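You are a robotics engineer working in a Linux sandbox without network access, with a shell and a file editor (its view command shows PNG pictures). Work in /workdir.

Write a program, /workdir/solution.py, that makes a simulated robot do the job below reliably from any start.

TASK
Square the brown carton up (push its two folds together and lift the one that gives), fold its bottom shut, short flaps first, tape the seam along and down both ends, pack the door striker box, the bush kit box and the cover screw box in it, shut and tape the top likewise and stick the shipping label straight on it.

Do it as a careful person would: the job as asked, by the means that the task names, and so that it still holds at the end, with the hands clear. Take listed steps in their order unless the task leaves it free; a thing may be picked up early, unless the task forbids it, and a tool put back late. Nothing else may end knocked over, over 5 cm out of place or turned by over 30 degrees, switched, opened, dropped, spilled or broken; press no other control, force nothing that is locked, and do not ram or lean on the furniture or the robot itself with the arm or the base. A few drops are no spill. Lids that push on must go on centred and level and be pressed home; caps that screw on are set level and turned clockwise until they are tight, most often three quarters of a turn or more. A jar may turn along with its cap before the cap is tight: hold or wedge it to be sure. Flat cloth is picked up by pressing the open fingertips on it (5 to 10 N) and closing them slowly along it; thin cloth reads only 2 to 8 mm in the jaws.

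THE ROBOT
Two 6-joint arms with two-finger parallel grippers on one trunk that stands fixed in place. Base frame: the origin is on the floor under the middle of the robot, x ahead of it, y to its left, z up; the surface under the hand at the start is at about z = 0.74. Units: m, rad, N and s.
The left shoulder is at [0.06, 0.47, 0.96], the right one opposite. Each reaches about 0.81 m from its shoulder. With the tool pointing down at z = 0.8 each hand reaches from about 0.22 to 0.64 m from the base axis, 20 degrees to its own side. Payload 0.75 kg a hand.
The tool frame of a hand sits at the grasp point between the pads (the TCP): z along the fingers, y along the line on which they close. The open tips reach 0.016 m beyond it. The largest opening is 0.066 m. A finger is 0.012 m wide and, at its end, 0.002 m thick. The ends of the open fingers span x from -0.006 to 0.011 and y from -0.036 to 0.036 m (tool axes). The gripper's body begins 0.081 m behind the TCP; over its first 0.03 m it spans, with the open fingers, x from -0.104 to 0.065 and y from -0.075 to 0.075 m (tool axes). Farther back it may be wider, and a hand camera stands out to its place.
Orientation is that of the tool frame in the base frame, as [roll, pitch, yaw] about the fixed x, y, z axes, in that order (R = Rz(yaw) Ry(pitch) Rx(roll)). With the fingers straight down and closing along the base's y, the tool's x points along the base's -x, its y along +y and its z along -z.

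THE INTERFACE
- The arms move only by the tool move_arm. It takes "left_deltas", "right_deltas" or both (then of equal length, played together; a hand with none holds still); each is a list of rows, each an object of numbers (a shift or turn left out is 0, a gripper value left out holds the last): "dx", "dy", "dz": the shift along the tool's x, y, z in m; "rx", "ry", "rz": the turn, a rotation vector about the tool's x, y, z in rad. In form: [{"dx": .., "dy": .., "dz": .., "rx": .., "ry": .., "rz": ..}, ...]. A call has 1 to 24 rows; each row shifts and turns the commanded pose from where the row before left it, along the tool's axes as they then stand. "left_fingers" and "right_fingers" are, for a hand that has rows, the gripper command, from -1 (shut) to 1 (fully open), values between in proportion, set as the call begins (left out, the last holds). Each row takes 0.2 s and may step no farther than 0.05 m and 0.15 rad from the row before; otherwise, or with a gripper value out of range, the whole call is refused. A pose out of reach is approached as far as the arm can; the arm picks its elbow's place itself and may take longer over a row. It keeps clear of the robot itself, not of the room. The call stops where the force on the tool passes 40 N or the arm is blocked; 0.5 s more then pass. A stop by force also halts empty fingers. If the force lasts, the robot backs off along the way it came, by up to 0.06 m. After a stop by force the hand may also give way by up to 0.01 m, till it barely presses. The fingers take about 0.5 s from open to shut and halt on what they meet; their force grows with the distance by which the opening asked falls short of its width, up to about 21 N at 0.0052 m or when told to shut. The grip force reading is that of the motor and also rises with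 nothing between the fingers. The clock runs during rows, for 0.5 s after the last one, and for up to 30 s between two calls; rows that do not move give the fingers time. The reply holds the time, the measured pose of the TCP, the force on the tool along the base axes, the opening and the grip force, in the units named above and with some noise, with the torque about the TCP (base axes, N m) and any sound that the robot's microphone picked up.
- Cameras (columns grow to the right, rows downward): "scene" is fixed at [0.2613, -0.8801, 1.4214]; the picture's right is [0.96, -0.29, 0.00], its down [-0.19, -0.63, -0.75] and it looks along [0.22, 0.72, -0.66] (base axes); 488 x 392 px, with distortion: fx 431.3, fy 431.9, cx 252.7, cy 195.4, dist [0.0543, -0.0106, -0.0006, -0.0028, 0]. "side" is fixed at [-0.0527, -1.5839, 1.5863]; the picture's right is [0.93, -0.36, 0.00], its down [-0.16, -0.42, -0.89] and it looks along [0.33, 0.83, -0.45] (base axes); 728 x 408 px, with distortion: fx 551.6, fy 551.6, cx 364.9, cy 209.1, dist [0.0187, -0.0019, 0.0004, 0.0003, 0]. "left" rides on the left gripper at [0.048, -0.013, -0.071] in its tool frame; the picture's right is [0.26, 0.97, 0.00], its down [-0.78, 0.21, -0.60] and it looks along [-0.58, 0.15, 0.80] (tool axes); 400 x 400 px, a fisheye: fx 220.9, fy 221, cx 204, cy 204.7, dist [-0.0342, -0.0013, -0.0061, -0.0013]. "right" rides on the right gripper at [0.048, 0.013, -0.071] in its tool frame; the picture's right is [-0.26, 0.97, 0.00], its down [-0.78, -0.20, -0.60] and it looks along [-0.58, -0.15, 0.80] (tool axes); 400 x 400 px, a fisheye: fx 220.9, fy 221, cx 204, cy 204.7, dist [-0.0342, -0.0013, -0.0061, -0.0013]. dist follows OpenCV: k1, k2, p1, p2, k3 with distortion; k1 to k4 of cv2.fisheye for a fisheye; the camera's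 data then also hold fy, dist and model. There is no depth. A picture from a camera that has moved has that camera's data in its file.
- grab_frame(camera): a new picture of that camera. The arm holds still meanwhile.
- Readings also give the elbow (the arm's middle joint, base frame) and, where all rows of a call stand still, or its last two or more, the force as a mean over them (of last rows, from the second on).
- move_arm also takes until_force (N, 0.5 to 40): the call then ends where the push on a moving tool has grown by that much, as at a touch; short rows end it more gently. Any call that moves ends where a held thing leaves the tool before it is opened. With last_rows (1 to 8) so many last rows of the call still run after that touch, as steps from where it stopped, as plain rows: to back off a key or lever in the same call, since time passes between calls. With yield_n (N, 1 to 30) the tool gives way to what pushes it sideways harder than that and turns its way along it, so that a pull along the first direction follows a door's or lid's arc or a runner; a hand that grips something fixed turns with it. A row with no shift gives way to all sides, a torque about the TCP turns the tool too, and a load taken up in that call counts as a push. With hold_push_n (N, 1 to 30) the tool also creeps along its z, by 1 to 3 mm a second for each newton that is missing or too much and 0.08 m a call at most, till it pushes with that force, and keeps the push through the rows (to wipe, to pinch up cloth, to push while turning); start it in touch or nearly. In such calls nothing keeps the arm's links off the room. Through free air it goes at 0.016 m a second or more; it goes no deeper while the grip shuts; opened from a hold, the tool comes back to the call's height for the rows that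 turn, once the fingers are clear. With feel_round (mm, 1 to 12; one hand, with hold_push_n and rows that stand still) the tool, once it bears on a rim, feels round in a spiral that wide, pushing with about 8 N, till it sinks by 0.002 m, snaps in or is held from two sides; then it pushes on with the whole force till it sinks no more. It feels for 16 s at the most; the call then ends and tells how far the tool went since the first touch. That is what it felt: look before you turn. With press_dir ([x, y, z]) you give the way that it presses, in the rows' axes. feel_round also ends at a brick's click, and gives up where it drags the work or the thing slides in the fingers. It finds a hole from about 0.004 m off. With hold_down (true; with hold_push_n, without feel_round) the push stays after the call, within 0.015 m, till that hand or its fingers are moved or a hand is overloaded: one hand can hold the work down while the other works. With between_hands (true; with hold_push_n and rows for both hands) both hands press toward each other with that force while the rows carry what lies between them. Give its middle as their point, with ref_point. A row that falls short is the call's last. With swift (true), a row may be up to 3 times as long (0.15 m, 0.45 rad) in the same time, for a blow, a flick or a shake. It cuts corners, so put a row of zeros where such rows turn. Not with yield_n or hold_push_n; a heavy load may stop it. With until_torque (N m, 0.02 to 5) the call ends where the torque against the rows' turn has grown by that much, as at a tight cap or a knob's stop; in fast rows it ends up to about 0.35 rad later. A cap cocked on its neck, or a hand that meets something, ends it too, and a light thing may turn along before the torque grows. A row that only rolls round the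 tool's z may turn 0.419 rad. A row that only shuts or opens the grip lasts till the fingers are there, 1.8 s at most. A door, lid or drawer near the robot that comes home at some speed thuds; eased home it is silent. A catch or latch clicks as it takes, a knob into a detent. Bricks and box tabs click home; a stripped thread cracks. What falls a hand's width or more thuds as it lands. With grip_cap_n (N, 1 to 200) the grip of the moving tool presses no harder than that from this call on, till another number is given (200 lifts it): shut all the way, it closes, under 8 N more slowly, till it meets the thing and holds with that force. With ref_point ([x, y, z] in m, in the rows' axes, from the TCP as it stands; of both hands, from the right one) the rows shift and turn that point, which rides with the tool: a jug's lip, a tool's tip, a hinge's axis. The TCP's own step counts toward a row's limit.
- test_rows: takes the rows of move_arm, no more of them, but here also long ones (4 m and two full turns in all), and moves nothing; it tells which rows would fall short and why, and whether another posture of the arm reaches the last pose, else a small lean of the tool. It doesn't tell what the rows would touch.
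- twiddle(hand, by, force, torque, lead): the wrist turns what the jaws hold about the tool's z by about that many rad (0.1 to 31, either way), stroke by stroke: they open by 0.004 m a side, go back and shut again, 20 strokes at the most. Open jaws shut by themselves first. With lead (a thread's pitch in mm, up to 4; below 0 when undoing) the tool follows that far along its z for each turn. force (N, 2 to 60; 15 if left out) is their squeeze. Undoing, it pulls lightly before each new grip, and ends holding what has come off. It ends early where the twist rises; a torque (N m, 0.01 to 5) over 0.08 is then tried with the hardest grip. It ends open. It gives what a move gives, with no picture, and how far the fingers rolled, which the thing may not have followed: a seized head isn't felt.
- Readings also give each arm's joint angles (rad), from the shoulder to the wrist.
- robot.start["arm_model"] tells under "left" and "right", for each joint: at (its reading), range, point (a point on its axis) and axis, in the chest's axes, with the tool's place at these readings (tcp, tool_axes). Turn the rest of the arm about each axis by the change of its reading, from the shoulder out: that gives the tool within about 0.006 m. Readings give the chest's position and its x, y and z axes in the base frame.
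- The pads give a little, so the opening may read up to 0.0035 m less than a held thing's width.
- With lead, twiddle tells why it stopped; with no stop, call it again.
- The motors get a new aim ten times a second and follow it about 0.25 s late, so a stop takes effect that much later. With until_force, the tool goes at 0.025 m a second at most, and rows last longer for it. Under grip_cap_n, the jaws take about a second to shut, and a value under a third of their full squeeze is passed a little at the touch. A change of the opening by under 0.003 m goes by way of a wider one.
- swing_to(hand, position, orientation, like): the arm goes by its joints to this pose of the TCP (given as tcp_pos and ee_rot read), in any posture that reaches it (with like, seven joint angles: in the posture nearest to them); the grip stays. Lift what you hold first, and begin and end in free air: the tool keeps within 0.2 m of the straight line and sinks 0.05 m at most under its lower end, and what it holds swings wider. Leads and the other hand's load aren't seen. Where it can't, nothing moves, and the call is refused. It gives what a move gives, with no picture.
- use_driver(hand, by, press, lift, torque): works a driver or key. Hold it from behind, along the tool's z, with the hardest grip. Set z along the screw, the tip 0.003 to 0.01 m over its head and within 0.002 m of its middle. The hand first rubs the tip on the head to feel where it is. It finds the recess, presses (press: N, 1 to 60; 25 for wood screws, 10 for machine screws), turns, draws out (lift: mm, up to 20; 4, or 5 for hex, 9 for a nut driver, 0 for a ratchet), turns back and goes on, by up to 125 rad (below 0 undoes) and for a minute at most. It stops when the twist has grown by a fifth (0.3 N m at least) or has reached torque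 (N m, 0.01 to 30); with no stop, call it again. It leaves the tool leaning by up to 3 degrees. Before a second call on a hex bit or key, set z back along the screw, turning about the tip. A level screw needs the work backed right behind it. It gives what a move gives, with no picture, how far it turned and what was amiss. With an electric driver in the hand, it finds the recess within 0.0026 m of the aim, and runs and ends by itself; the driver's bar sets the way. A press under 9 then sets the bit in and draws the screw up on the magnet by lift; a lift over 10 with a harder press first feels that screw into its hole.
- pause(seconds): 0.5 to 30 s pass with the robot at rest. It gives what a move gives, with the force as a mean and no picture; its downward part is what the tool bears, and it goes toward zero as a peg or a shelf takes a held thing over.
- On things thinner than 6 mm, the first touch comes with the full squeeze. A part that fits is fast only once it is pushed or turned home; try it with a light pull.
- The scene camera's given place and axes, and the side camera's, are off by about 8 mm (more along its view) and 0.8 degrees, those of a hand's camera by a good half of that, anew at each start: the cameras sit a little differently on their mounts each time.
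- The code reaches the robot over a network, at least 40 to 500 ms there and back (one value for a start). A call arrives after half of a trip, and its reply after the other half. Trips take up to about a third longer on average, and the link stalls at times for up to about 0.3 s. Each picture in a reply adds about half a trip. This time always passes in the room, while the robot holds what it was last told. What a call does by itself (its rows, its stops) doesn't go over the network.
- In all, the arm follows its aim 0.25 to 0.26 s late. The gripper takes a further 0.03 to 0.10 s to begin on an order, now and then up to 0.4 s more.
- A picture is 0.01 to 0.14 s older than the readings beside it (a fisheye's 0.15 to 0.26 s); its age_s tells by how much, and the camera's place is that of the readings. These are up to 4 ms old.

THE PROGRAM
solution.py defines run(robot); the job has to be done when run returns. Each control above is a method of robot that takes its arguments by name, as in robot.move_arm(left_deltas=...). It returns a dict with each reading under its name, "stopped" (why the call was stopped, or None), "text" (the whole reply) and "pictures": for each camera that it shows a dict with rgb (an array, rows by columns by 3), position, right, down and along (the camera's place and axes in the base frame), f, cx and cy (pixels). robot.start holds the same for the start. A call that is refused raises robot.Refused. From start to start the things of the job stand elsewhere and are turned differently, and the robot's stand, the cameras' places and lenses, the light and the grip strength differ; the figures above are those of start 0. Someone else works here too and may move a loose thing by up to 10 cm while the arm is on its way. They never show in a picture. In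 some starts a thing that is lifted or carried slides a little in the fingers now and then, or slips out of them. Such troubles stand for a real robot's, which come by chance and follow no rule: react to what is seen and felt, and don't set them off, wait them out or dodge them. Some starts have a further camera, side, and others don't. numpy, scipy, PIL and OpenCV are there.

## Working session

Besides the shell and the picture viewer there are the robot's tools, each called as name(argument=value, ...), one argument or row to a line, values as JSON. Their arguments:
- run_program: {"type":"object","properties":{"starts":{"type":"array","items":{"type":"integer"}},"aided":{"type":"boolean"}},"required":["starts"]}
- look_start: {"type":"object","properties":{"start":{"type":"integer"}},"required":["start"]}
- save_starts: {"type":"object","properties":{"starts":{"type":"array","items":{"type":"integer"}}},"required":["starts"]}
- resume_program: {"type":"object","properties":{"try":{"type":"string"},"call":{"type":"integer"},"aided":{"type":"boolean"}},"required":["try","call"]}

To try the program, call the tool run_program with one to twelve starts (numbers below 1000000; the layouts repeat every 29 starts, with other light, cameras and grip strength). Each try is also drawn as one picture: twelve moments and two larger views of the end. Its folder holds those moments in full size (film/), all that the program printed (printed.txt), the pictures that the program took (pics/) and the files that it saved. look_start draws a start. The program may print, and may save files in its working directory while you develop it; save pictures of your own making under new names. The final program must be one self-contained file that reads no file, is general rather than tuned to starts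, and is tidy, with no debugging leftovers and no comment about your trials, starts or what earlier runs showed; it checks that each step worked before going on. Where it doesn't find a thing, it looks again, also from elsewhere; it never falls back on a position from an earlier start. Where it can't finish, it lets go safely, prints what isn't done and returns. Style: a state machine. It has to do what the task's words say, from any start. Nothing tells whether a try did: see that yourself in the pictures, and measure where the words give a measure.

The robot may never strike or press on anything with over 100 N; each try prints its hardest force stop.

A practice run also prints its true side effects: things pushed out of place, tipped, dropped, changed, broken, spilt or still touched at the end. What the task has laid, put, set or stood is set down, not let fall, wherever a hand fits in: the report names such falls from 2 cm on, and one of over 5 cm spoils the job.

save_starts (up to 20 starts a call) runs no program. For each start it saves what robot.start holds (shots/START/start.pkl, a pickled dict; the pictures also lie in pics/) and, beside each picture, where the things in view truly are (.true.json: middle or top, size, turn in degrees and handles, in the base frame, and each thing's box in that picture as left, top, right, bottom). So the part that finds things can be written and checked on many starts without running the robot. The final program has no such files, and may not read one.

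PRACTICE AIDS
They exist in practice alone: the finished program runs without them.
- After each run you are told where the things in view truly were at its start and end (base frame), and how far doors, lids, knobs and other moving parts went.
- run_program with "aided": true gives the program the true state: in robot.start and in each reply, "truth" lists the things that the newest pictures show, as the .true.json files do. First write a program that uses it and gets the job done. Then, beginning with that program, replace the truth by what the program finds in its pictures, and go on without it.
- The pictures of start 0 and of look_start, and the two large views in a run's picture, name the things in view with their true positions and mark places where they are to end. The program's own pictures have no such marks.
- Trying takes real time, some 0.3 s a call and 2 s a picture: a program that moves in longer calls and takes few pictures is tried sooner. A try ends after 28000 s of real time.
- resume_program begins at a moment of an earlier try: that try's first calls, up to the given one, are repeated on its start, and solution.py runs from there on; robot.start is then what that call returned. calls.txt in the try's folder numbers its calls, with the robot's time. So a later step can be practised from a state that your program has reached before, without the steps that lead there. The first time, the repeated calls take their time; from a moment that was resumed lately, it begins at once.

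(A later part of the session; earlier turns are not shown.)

```bash
cd /workdir; mkdir -p v; python3 - <<'E'
from PIL import Image, ImageDraw
import os
for k,rng in enumerate([range(0,12),range(12,24),range(24,29)]):
    M=Image.new('RGB',(488*4,392*3))
    for i,s in enumerate(rng):
        im=Image.open(f'shots/{s}/pics/000_scene.png').convert('RGB')
        print(s,im.size,end='; ')
        im=im.resize((488,392))
        ImageDraw.Draw(im).text((5,5),str(s),fill=(255,255,0))
        M.paste(im,((i%4)*488,(i//4)*392))
    M.save(f'v/scenes{k}.png')
E
python3 - <<'E'
import json
for s in range(29):
    for c in ['scene','side']:
        d=json.load(open(f'/workdir/shots/{s}/pics/000_{c}.json')); print(s,c,d['position'],d['along'],d['f'],d['cx'],d['cy'])
E
```

```text
0 (488, 392); 1 (488, 392); 2 (488, 392); 3 (488, 392); 4 (488, 392); 5 (488, 392); 6 (488, 392); 7 (488, 392); 8 (488, 392); 9 (488, 392); 10 (488, 392); 11 (488, 392); 12 (488, 392); 13 (488, 392); 14 (488, 392); 15 (488, 392); 16 (488, 392); 17 (488, 392); 18 (488, 392); 19 (488, 392); 20 (488, 392); 21 (488, 392); 22 (488, 392); 23 (488, 392); 24 (488, 392); 25 (488, 392); 26 (488, 392); 27 (488, 392); 28 (488, 392); 0 scene [0.2613, -0.8801, 1.4214] [0.2162, 0.7183, -0.6614] 431.3 252.7 195.4
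0 side [-0.0527, -1.5839, 1.5863] [0.3253, 0.832, -0.4494] 551.6 364.9 209.1
1 scene [0.2322, -0.7542, 1.5042] [0.2837, 0.59, -0.756] 444.4 252.7 195.4
1 side [-0.0046, -1.5835, 1.5131] [0.3116, 0.8589, -0.4064] 551.6 364.9 209.1
2 scene [0.3741, 0.4659, 1.5195] [0.0467, -0.6219, -0.7817] 399.1 252.7 195.4
2 side [0.0754, -0.8707, 1.1868] [0.3785, 0.8177, -0.4337] 500.9 364.9 209.1
3 scene [0.3808, -0.7932, 1.4755] [0.0445, 0.6879, -0.7245] 375.9 252.7 195.4
3 side [0.2061, -1.6679, 1.3363] [0.1536, 0.9412, -0.3009] 551.6 364.9 209.1
4 scene [0.2407, 0.5906, 1.6363] [0.1807, -0.5773, -0.7963] 454.8 252.7 195.4
4 side [0.2827, -1.1458, 1.3116] [0.1736, 0.9153, -0.3635] 551.6 364.9 209.1
5 scene [0.4393, 0.6126, 1.3888] [0.0669, -0.7697, -0.6349] 436.4 252.7 195.4
5 side [0.0968, -0.8391, 1.1581] [0.4188, 0.8183, -0.3937] 518.0 364.9 209.1
6 scene [0.3502, -0.6652, 1.5901] [0.1631, 0.5296, -0.8324] 446.7 252.7 195.4
6 side [-0.1229, -1.118, 1.288] [0.5059, 0.7854, -0.3568] 551.6 364.9 209.1
7 scene [0.4377, -0.6836, 1.5172] [0.1272, 0.6694, -0.7319] 426.1 252.7 195.4
7 side [-0.1447, -0.9567, 1.4089] [0.5627, 0.6913, -0.4533] 551.6 364.9 209.1
8 scene [0.2559, -0.6587, 1.3697] [0.3031, 0.683, -0.6645] 424.5 252.7 195.4
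8 side [0.3935, 0.8812, 1.0726] [0.1152, -0.9611, -0.251] 551.6 364.9 209.1
9 scene [0.2725, -1.0687, 1.6022] [0.1631, 0.7619, -0.6269] 528.6 252.7 195.4
9 side [-0.5415, 0.566, 1.2491] [0.7906, -0.5365, -0.2952] 551.6 364.9 209.1
10 scene [-0.0766, 0.7201, 1.7383] [0.4779, -0.4711, -0.7414] 388.3 252.7 195.4
10 side [-0.3075, -0.5239, 1.3562] [0.7181, 0.4897, -0.4946] 551.6 364.9 209.1
11 scene [0.1689, -0.8289, 1.8758] [0.2281, 0.552, -0.802] 528.6 252.7 195.4
11 side [0.1518, -0.8845, 1.1043] [0.3731, 0.8812, -0.2904] 551.6 364.9 209.1
12 scene [-0.1759, 0.5252, 1.5897] [0.6716, -0.391, -0.6294] 320.3 252.7 195.4
12 side [-0.0051, -0.7619, 1.275] [0.6024, 0.5909, -0.5367] 505.5 364.9 209.1
13 scene [0.2186, -0.7969, 1.4013] [0.3028, 0.7182, -0.6265] 403.1 252.7 195.4
13 side [0.0498, 0.675, 1.2036] [0.4794, -0.7924, -0.3773] 551.6 364.9 209.1
14 scene [-0.122, -0.8965, 2.2122] [0.3751, 0.4268, -0.8229] 528.6 252.7 195.4
14 side [0.1199, -0.891, 1.1412] [0.4992, 0.7988, -0.3358] 551.6 364.9 209.1
15 scene [-0.1157, 0.5168, 1.8984] [0.4143, -0.494, -0.7644] 528.6 252.7 195.4
15 side [0.1145, -1.3391, 1.3038] [0.2657, 0.8968, -0.3538] 551.6 364.9 209.1
16 scene [0.2482, 1.3067, 2.1869] [0.1487, -0.7164, -0.6817] 528.6 252.7 195.4
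16 side [0.1022, -0.7678, 1.2364] [0.4969, 0.6969, -0.5171] 510.4 364.9 209.1
17 scene [0.377, -0.6695, 1.5388] [0.055, 0.6704, -0.74] 447.2 252.7 195.4
17 side [0.2968, -1.2326, 1.1579] [0.1187, 0.9661, -0.2292] 551.6 364.9 209.1
18 scene [0.2002, -0.6577, 1.4369] [0.3238, 0.5999, -0.7316] 479.2 252.7 195.4
18 side [0.1174, 0.7662, 1.2628] [0.3265, -0.8091, -0.4886] 494.1 364.9 209.1
19 scene [0.4971, 0.6963, 1.3205] [-0.058, -0.8272, -0.5589] 470.7 252.7 195.4
19 side [0.0631, -0.7727, 1.1204] [0.4335, 0.8313, -0.3479] 496.4 364.9 209.1
20 scene [0.1424, -0.4864, 1.5435] [0.4183, 0.3756, -0.827] 474.5 252.7 195.4
20 side [0.2462, 0.7857, 1.1104] [0.2822, -0.9087, -0.3077] 537.8 364.9 209.1
21 scene [0.1959, -0.7437, 1.8591] [0.2827, 0.4775, -0.8319] 528.6 252.7 195.4
21 side [0.3447, -0.8744, 1.0695] [0.2438, 0.9361, -0.2535] 549.1 364.9 209.1
22 scene [0.1876, -0.7661, 1.6254] [0.3161, 0.5071, -0.8018] 479.0 252.7 195.4
22 side [0.0687, -1.3854, 1.2818] [0.3093, 0.8938, -0.3249] 551.6 364.9 209.1
23 scene [0.3513, -0.6723, 1.5287] [0.1903, 0.6172, -0.7635] 492.3 252.7 195.4
23 side [0.2234, 0.7518, 1.1991] [0.2437, -0.8802, -0.4072] 520.6 364.9 209.1
24 scene [0.199, 0.5806, 1.3374] [0.3277, -0.7683, -0.5499] 527.2 252.7 195.4
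24 side [0.0445, -0.8299, 1.2411] [0.5464, 0.6977, -0.4634] 551.6 364.9 209.1
25 scene [0.4943, 0.5266, 1.5845] [-0.0214, -0.5688, -0.8222] 404.4 252.7 195.4
25 side [0.0466, -0.7495, 1.2641] [0.5281, 0.6508, -0.5456] 469.2 364.9 209.1
26 scene [0.2481, -0.7333, 1.4973] [0.254, 0.6179, -0.7441] 403.6 252.7 195.4
26 side [0.1985, 0.7621, 1.1717] [0.2419, -0.8937, -0.3779] 551.6 364.9 209.1
27 scene [0.266, 0.5267, 1.3861] [0.2008, -0.7481, -0.6324] 431.8 252.7 195.4
27 side [-0.0392, 1.2223, 1.5557] [0.3212, -0.8373, -0.4424] 551.6 364.9 209.1
28 scene [0.1661, -0.7683, 1.4215] [0.4002, 0.6328, -0.6629] 518.4 252.7 195.4
28 side [0.1842, 0.8194, 1.1094] [0.2909, -0.924, -0.248] 551.6 364.9 209.1
```

View /workdir/v/scenes0.png

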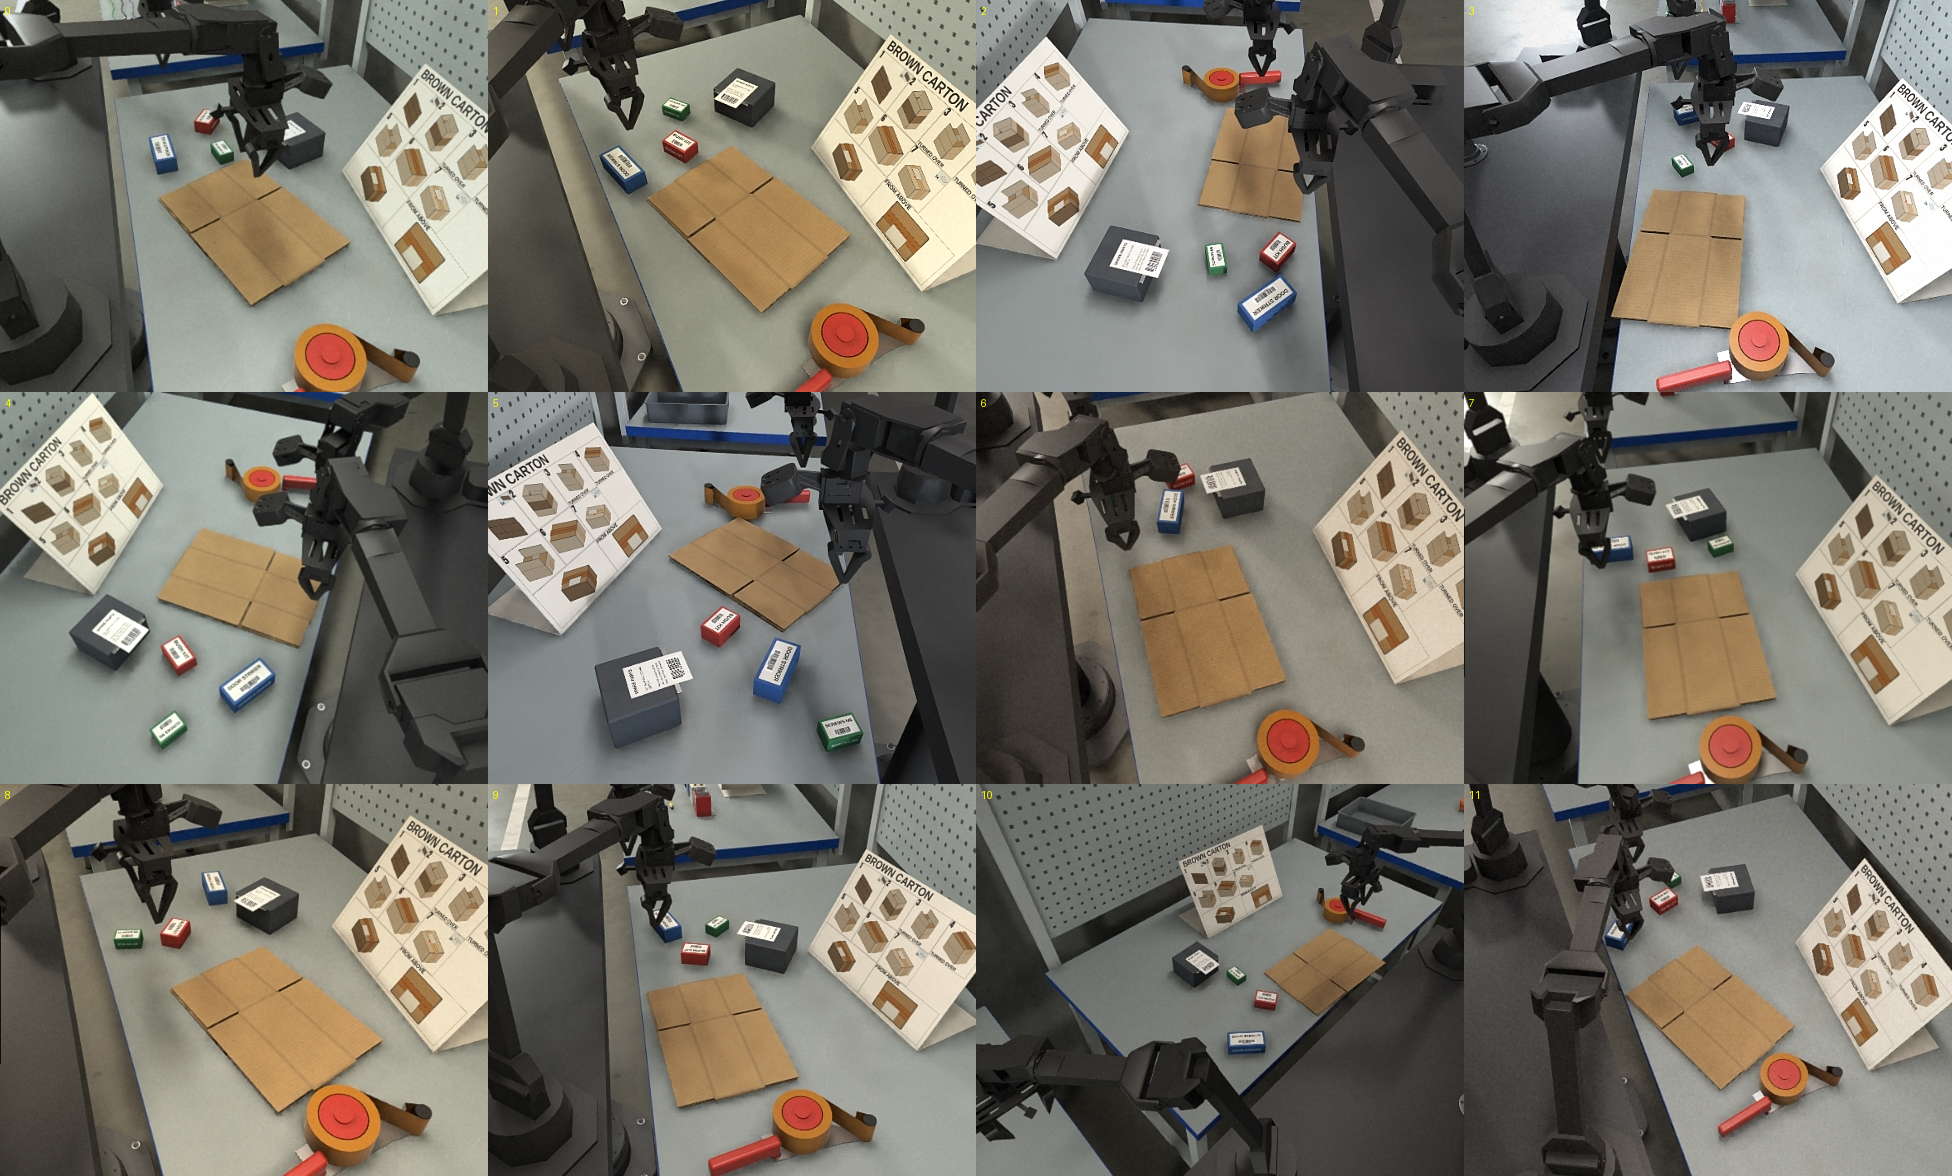

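View /workdir/v/scenes1.png

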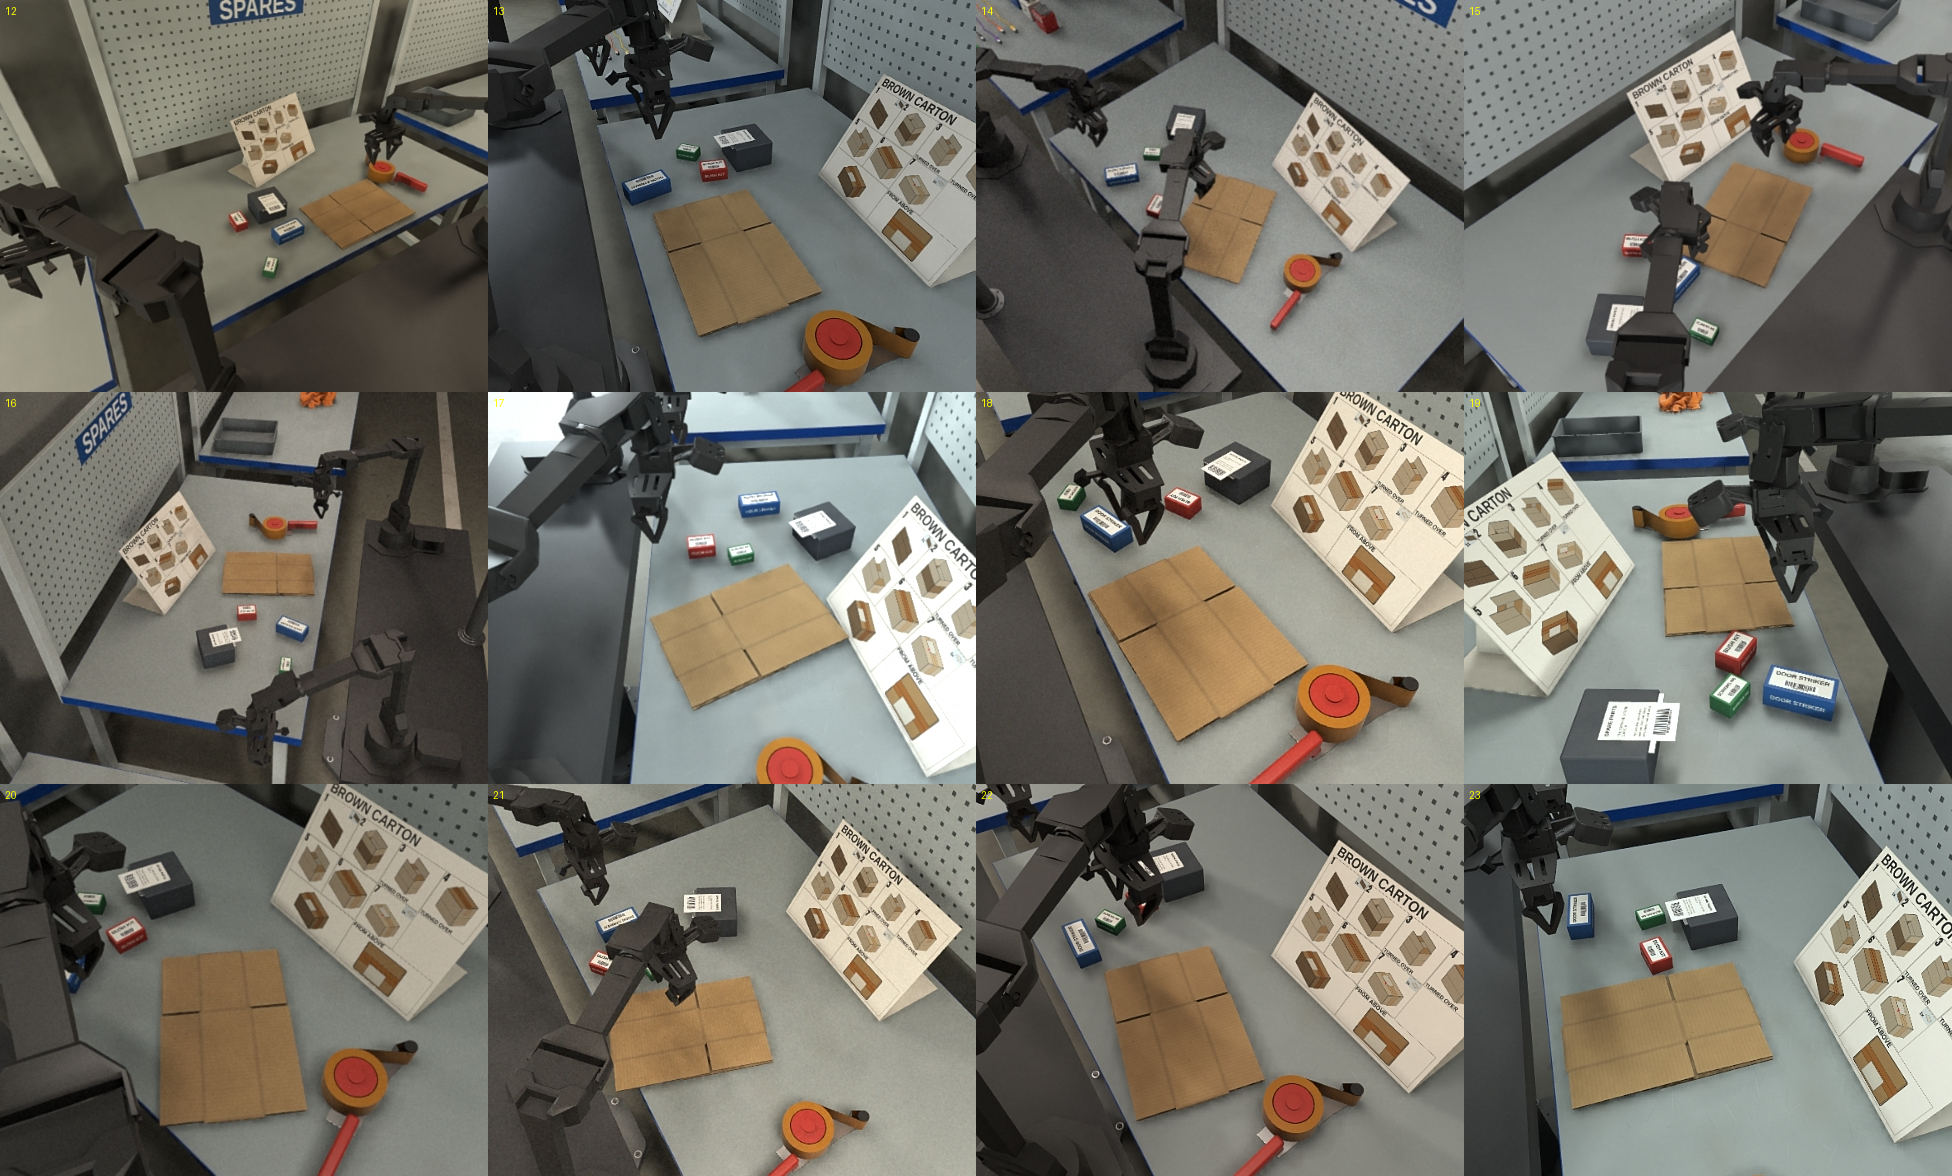

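```bash
cd /workdir; python3 - <<'E'
import json,glob
names=set()
for s in range(29):
    T={}
    for f in glob.glob(f'/workdir/shots/{s}/pics/*.true.json'):
        for t in json.load(open(f))['things']: T[t['name']]=t
    names|=set(T)
    for n,t in T.items():
        if 'carton' in n or 'box' in n or 'label' in n: 
            if not (s>=20 and 'flap' not in n and 'wall' not in n and n!='brown carton' and 'feeder' not in n): continue
        print(s,n,{k:v for k,v in t.items() if k in('centre','top','yaw') or 'tape' in n and k not in('name','box')})
print(names)
E
```

```text
20 door striker box {'centre': [0.347, 0.185, 0.761], 'yaw': 32.0}
20 brown carton inside {'top': [0.477, -0.063, 0.818], 'yaw': -132.0}
20 bush kit box {'centre': [0.476, 0.166, 0.758], 'yaw': -9.0}
20 cover screw box {'centre': [0.484, 0.304, 0.755], 'yaw': 127.0}
20 shipping label {'centre': [0.587, 0.221, 0.815], 'yaw': -112.0}
21 door striker box {'centre': [0.399, 0.237, 0.761], 'yaw': -180.0}
21 brown carton inside {'top': [0.5, -0.124, 0.818], 'yaw': 162.0}
21 bush kit box {'centre': [0.317, 0.129, 0.758], 'yaw': -53.0}
21 cover screw box {'centre': [0.415, 0.065, 0.755], 'yaw': 98.0}
21 shipping label {'centre': [0.615, 0.149, 0.815], 'yaw': -118.0}
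22 door striker box {'centre': [0.293, 0.035, 0.761], 'yaw': 87.0}
22 brown carton inside {'top': [0.357, -0.182, 0.818], 'yaw': -104.0}
22 bush kit box {'centre': [0.474, 0.089, 0.758], 'yaw': -78.0}
22 cover screw box {'centre': [0.378, 0.067, 0.755], 'yaw': -62.0}
22 shipping label {'centre': [0.552, 0.124, 0.815], 'yaw': -97.0}
23 door striker box {'centre': [0.303, 0.235, 0.761], 'yaw': 82.0}
23 brown carton inside {'top': [0.488, -0.071, 0.818], 'yaw': 179.0}
23 bush kit box {'centre': [0.441, 0.064, 0.758], 'yaw': -81.0}
23 cover screw box {'centre': [0.456, 0.191, 0.755], 'yaw': -172.0}
23 shipping label {'centre': [0.538, 0.13, 0.815], 'yaw': -90.0}
24 door striker box {'centre': [0.355, 0.095, 0.761], 'yaw': 76.0}
24 brown carton inside {'top': [0.445, -0.175, 0.818], 'yaw': -90.0}
24 bush kit box {'centre': [0.458, 0.003, 0.758], 'yaw': -174.0}
24 cover screw box {'centre': [0.453, 0.1, 0.755], 'yaw': -3.0}
24 shipping label {'centre': [0.638, 0.08, 0.815], 'yaw': -90.0}
25 door striker box {'centre': [0.328, 0.068, 0.761], 'yaw': -147.0}
25 brown carton inside {'top': [0.385, -0.154, 0.818], 'yaw': -103.0}
25 bush kit box {'centre': [0.397, 0.194, 0.758], 'yaw': 42.0}
25 cover screw box {'centre': [0.505, 0.289, 0.755], 'yaw': 134.0}
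25 shipping label {'centre': [0.505, 0.102, 0.815], 'yaw': -105.0}
26 door striker box {'centre': [0.311, 0.192, 0.761], 'yaw': -82.0}
26 brown carton inside {'top': [0.394, -0.108, 0.818], 'yaw': -95.0}
26 bush kit box {'centre': [0.511, 0.098, 0.758], 'yaw': -88.0}
26 cover screw box {'centre': [0.437, 0.116, 0.755], 'yaw': 19.0}
26 shipping label {'centre': [0.588, 0.13, 0.815], 'yaw': -90.0}
27 door striker box {'centre': [0.333, -0.015, 0.761], 'yaw': -105.0}
27 brown carton inside {'top': [0.408, -0.269, 0.818], 'yaw': -114.0}
27 bush kit box {'centre': [0.61, -0.12, 0.758], 'yaw': 70.0}
27 cover screw box {'centre': [0.531, 0.181, 0.755], 'yaw': 19.0}
27 shipping label {'centre': [0.504, 0.021, 0.815], 'yaw': -73.0}
27 red tape gun {'centre': [0.484, -0.616, 0.769], 'size': [0.307, 0.125, 0.058], 'yaw': 10.0, 'tilt': 0, 'foot_top_z': [0.74, 0.798], 'handles': [[0.395, -0.649, 0.769]]}
27 leaflet {'centre': [0.813, -0.378, 0.873], 'yaw': -106.0}
28 door striker box {'centre': [0.307, 0.131, 0.761], 'yaw': 86.0}
28 brown carton inside {'top': [0.372, -0.084, 0.818], 'yaw': -97.0}
28 bush kit box {'centre': [0.53, 0.106, 0.758], 'yaw': -165.0}
28 cover screw box {'centre': [0.39, 0.162, 0.755], 'yaw': -47.0}
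28 shipping label {'centre': [0.574, 0.247, 0.815], 'yaw': -62.0}
{'door striker box', 'bush kit box', 'leaflet', 'brown carton front top flap', 'brown carton left top flap', 'shipping label', 'cover screw box', 'brown carton back bottom flap', 'brown carton left wall', 'brown carton right wall', 'brown carton left bottom flap', 'red tape gun', 'brown carton', 'label feeder', 'brown carton back top flap', 'brown carton right bottom flap', 'brown carton front bottom flap', 'brown carton right top flap', 'brown carton back wall', 'brown carton inside'}
```

```bash
cd /workdir; python3 - <<'E'
from PIL import Image, ImageDraw
M=Image.new('RGB',(728*3,408*3))
for i,s in enumerate([2,5,10,12,16,19,21,25,9]):
    im=Image.open(f'shots/{s}/pics/000_side.png').convert('RGB')
    ImageDraw.Draw(im).text((5,5),str(s),fill=(255,255,0))
    M.paste(im,((i%3)*728,(i//3)*408))
M.save('v/sides.png')
E
```

```text
(no output)
```

View /workdir/v/sides.png

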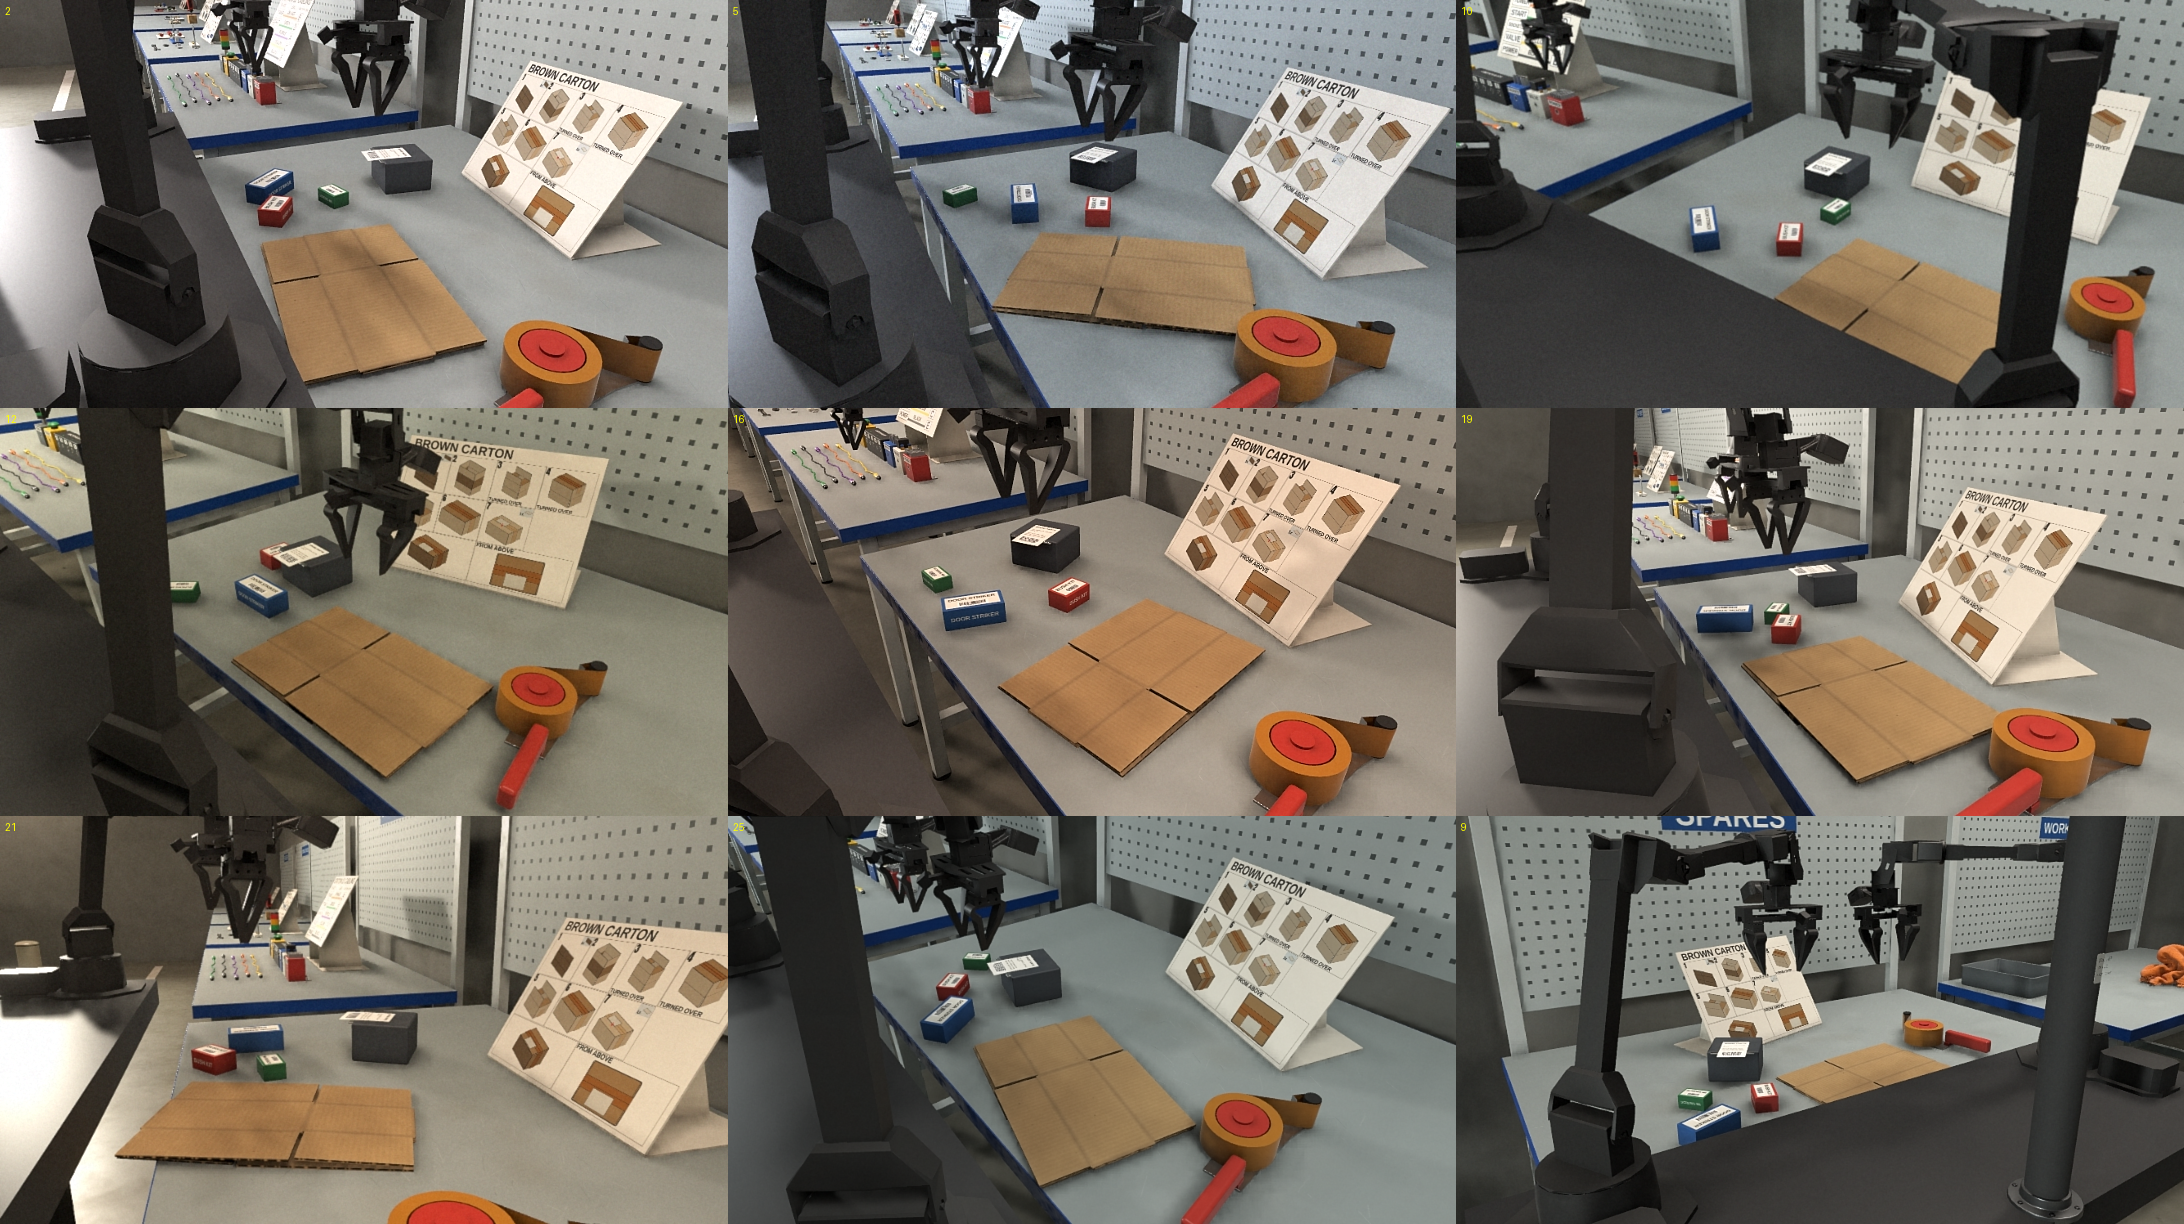

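```bash
cd /workdir; mkdir -p src; cat > src/base0.py <<'E'
import numpy as np, time, pickle
from scipy.spatial.transform import Rotation as Rot
def unit(v):
    v=np.asarray(v,float); return v/np.linalg.norm(v)
def frame(z,y=None,x=None):
    z=unit(z)
    if y is not None:
        x=unit(np.cross(y,z)); y=np.cross(z,x)
    else:
        y=unit(np.cross(z,x)); x=np.cross(y,z)
    return np.stack([x,y,z],1)
def pose(r,h):
    return np.array(r[h+'_tcp_pos']),Rot.from_euler('xyz',r[h+'_ee_rot']).as_matrix()
class Bot:
    def __init__(s,robot):
        s.r=robot; s.last=robot.start
        s.cmd={h:pose(robot.start,h) for h in('left','right')}
    def go(s,h,p,R=None,step=0.04,**kw):
        p0,R0=s.cmd[h]; p=np.array(p,float)
        if R is None: R=R0
        rv=Rot.from_matrix(R0.T@R).as_rotvec()
        n=int(max(1,np.ceil(np.linalg.norm(p-p0)/step),np.ceil(np.linalg.norm(rv)/0.14)))
        rows=[]
        for i in range(n):
            Ri=R0@Rot.from_rotvec(rv*i/n).as_matrix()
            d=Ri.T@(p-p0)/n
            rows.append(dict(zip(['dx','dy','dz','rx','ry','rz'],map(float,[*d,*(rv/n)]))))
        t=time.time()
        for k in range(0,n,24):
            s.last=s.r.move_arm(**{h+'_deltas':rows[k:k+24]},**kw)
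        s.cmd[h]=(p,R)
        pm,Rm=pose(s.last,h)
        print(h,'t',s.last['t'],'real %.1f'%(time.time()-t),'cmd',p.round(4),'err mm',((pm-p)*1e3).round(1),'deg',np.degrees(Rot.from_matrix(Rm@R.T).as_rotvec()).round(1),'F',s.last[h+'_contact_force'],s.last['stopped'],list(s.last['pictures']))
        return s.last
E
cat src/base0.py - > solution.py <<'E'
def run(robot):
    import os
    print(os.getcwd())
    b=Bot(robot)
    r=b.go('right',[0.45,-0.35,1.0])
    print(r['text']); print([k for k in r])
    for i in range(3): b.go('right',[0.45,-0.35,1.0])
    t=time.time()
    r=robot.grab_frame(camera='right'); print(time.time()-t, r['text'],[k for k in r]); print(r.get('truth'))
    # leaflet
    n=np.array([np.cos(np.radians(-16)),np.sin(np.radians(-16)),0]); side=np.cross([0,0,1],n)
    c=np.array([0.813,-0.378,0.873])
    R=frame(n,x=[0,0,1])
    for off,dz,d in [(0,0,0.22),(0.1,0.05,0.12),(-0.1,0.05,0.12),(-0.07,-0.03,0.16),(0.07,-0.03,0.16)]:
        b.go('right',c-n*d+side*off+[0,0,dz+0.09],R)
        r=robot.grab_frame(camera='right')
    g=np.array([0.484,-0.616,0.769])
    for p,z in [([0.45,-0.616,0.92],[0.5,0,-0.8]),([0.56,-0.59,0.85],[0.5,0,-0.8]),([0.43,-0.63,0.85],[0.5,0,-0.8]),([0.56,-0.52,0.82],[0.1,-0.8,-0.5]),([0.56,-0.69,0.82],[0.1,0.8,-0.5]),([0.43,-0.54,0.82],[0.1,-0.8,-0.5]),([0.43,-0.72,0.82],[0.1,0.8,-0.5])]:
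        R=frame(z,x=[0,0,1])
        b.go('right',np.array(p)+[0,0,0.08],R)
        b.go('right',p,R)
        r=robot.grab_frame(camera='right'); print([t for t in r.get('truth') if 'carton' not in t['name']])
        b.go('right',np.array(p)+[0,0,0.08],R)
E
```

```text
(no output)
```

run_program(
  starts=[27],
  aided=true,
)

```text
start 27: the program ran to its end; ended at 52 s after 43 calls; force stops 0; side effects: none; picture: runs/003_start27/film.png
truly, at the start (base frame, m): brown carton middle [0.449, -0.287, 0.742], turned -114.0 degrees; door striker box middle [0.333, -0.015, 0.761], turned -105.0 degrees; brown carton inside top [0.408, -0.269, 0.818], turned -114.0 degrees; bush kit box middle [0.61, -0.12, 0.758], turned 70.0 degrees; cover screw box middle [0.531, 0.181, 0.755], turned 19.0 degrees; shipping label middle [0.504, 0.021, 0.815], turned -73.0 degrees; brown carton back top flap middle [0.468, -0.46, 0.751], turned to 0.0 degrees (shut 90.0, open 0.0); brown carton back wall middle [0.387, -0.424, 0.751], turned to 178.0 degrees (shut 90.0, open 0.0); brown carton front top flap middle [0.53, -0.324, 0.742], turned to 0.0 degrees (shut 90.0, open 0.0); brown carton left top flap middle [0.541, -0.29, 0.748], turned to 0.0 degrees (shut 90.0, open 0.0); brown carton left wall middle [0.463, -0.255, 0.748], turned to 2.0 degrees (shut 90.0, open 0.0); brown carton back bottom flap middle [0.306, -0.388, 0.751], turned to 0.0 degrees (shut 90.0, open 0.0); brown carton front bottom flap middle [0.368, -0.251, 0.742], turned to 0.0 degrees (shut 90.0, open 0.0); brown carton left bottom flap middle [0.385, -0.22, 0.748], turned to 0.0 degrees (shut 90.0, open 0.0); red tape gun middle [0.484, -0.616, 0.769], turned 10.0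 degrees; leaflet middle [0.813, -0.378, 0.873], turned -106.0 degrees
truly, at the end (base frame, m): brown carton middle [0.449, -0.287, 0.742], turned -114.0 degrees; door striker box middle [0.333, -0.015, 0.761], turned -105.0 degrees; brown carton inside top [0.408, -0.269, 0.818], turned -114.0 degrees; bush kit box middle [0.61, -0.12, 0.758], turned 70.0 degrees; cover screw box middle [0.531, 0.181, 0.755], turned 19.0 degrees; shipping label middle [0.504, 0.021, 0.815], turned -73.0 degrees; leaflet middle [0.813, -0.378, 0.873], turned -106.0 degrees; red tape gun middle [0.484, -0.616, 0.769], turned 10.0 degrees; brown carton back top flap middle [0.468, -0.46, 0.751], turned to 0.0 degrees (shut 90.0, open 0.0); brown carton front top flap middle [0.53, -0.324, 0.742], turned to 0.0 degrees (shut 90.0, open 0.0); label feeder middle [0.536, 0.031, 0.777], turned -73.0 degrees; brown carton left top flap middle [0.541, -0.29, 0.748], turned to 0.0 degrees (shut 90.0, open 0.0); brown carton left bottom flap middle [0.385, -0.22, 0.748], turned to 0.0 degrees (shut 90.0, open 0.0); brown carton back wall middle [0.387, -0.424, 0.751], turned to 178.0 degrees (shut 90.0, open 0.0); brown carton front bottom flap middle [0.368, -0.251, 0.742], turned to 0.0 degrees (shut 90.0, open 0.0); brown carton left wall middle [0.463, -0.255, 0.748], turned to 2.0 degrees (shut 90.0, open 0.0)
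truly, parts that move: brown carton back top flap turns from 90 (shut) to 0 (open) degrees: 0 at the start, 0 to 0 on the way, 0 at the end; brown carton back wall turns from 90 (shut) to 0 (open) degrees: 178 at the start, 178 to 178 on the way, 178 at the end; brown carton front top flap turns from 90 (shut) to 0 (open) degrees: 0 at the start, 0 to 0 on the way, 0 at the end; brown carton left top flap turns from 90 (shut) to 0 (open) degrees: 0 at the start, 0 to 0 on the way, 0 at the end; brown carton left wall turns from 90 (shut) to 0 (open) degrees: 2 at the start, 2 to 2 on the way, 2 at the end; brown carton back bottom flap turns from 90 (shut) to 0 (open) degrees: 0 at the start, 0 to 0 on the way, 0 at the end; brown carton front bottom flap turns from 90 (shut) to 0 (open) degrees: 0 at the start, 0 to 0 on the way, 0 at the end; brown carton left bottom flap turns from 90 (shut) to 0 (open) degrees: 0 at the start, 0 to 0 on the way, 0 at the end
 0.052, 0.042], 'yaw': -105.0, 'tilt': 0, 'foot_top_z': [0.74, 0.782]}, {'name': 'bush kit box', 'centre': [0.61, -0.12, 0.758], 'size': [0.07, 0.048, 0.036], 'yaw': 70.0, 'tilt': 0, 'foot_top_z': [0.74, 0.776]}, {'name': 'cover screw box', 'centre': [0.531, 0.181, 0.755], 'size': [0.06, 0.04, 0.03], 'yaw': 19.0, 'tilt': 0, 'foot_top_z': [0.74, 0.77]}, {'name': 'shipping label', 'centre': [0.504, 0.021, 0.815], 'size': [0.064, 0.1, 0.0], 'yaw': -73.0, 'tilt': 0, 'foot_top_z': [0.814, 0.816]}, {'name': 'leaflet', 'centre': [0.813, -0.378, 0.873], 'size': [0.42, 0.193, 0.265], 'yaw': -106.0, 'tilt': 0, 'foot_top_z': [0.74, 1.005]}, {'name': 'red tape gun', 'centre': [0.484, -0.616, 0.769], 'size': [0.307, 0.125, 0.058], 'yaw': 10.0, 'tilt': 0, 'foot_top_z': [0.74, 0.798], 'handles': [[0.395, -0.649, 0.769]]}, {'name':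 'label feeder', 'centre': [0.536, 0.031, 0.777], 'size': [0.12, 0.118, 0.075], 'yaw': -73.0, 'tilt': 0, 'foot_top_z': [0.74, 0.815]}]
right t 46.5 real 1.0 cmd [ 0.43 -0.54  0.9 ] err mm [255.6  88.7 119.7] deg [ -4.9 -15.7   7.1] F [5.9, 2.2, -1.0] None []
right t 49.4 real 2.4 cmd [ 0.43 -0.72  0.9 ] err mm [264.9 197.  125.1] deg [  8.8 -15.6 -86.6] F [5.9, -0.6, -2.0] None []
right t 50.5 real 0.6 cmd [ 0.43 -0.72  0.82] err mm [283.5 194.7 138.5] deg [  8.9 -15.6 -86.9] F [-6.5, 0.9, 0.1] None []
[{'name': 'door striker box', 'centre': [0.333, -0.015, 0.761], 'size': [0.11, 0.052, 0.042], 'yaw': -105.0, 'tilt': 0, 'foot_top_z': [0.74, 0.782]}, {'name': 'bush kit box', 'centre': [0.61, -0.12, 0.758], 'size': [0.07, 0.048, 0.036], 'yaw': 70.0, 'tilt': 0, 'foot_top_z': [0.74, 0.776]}, {'name': 'cover screw box', 'centre': [0.531, 0.181, 0.755], 'size': [0.06, 0.04, 0.03], 'yaw': 19.0, 'tilt': 0, 'foot_top_z': [0.74, 0.77]}, {'name': 'shipping label', 'centre': [0.504, 0.021, 0.815], 'size': [0.064, 0.1, 0.0], 'yaw': -73.0, 'tilt': 0, 'foot_top_z': [0.814, 0.816]}, {'name': 'leaflet', 'centre': [0.813, -0.378, 0.873], 'size': [0.42, 0.193, 0.265], 'yaw': -106.0, 'tilt': 0, 'foot_top_z': [0.74, 1.005]}, {'name': 'red tape gun', 'centre': [0.484, -0.616, 0.769], 'size': [0.307, 0.125, 0.058], 'yaw': 10.0, 'tilt': 0, 'foot_top_z': [0.74, 0.798], 'handles': [[0.395, -0.649, 0.769]]}, {'name': 'label feeder', 'centre': [0.536, 0.031, 0.777], 'size': [0.12, 0.118, 0.075], 'yaw': -73.0, 'tilt': 0, 'foot_top_z': [0.74, 0.815]}]
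right t 51.9 real 0.7 cmd [ 0.43 -0.72  0.9 ] err mm [264.5 198.  126.7] deg [  9.1 -15.9 -86.4] F [5.8, -0.4, -0.9] None []
```

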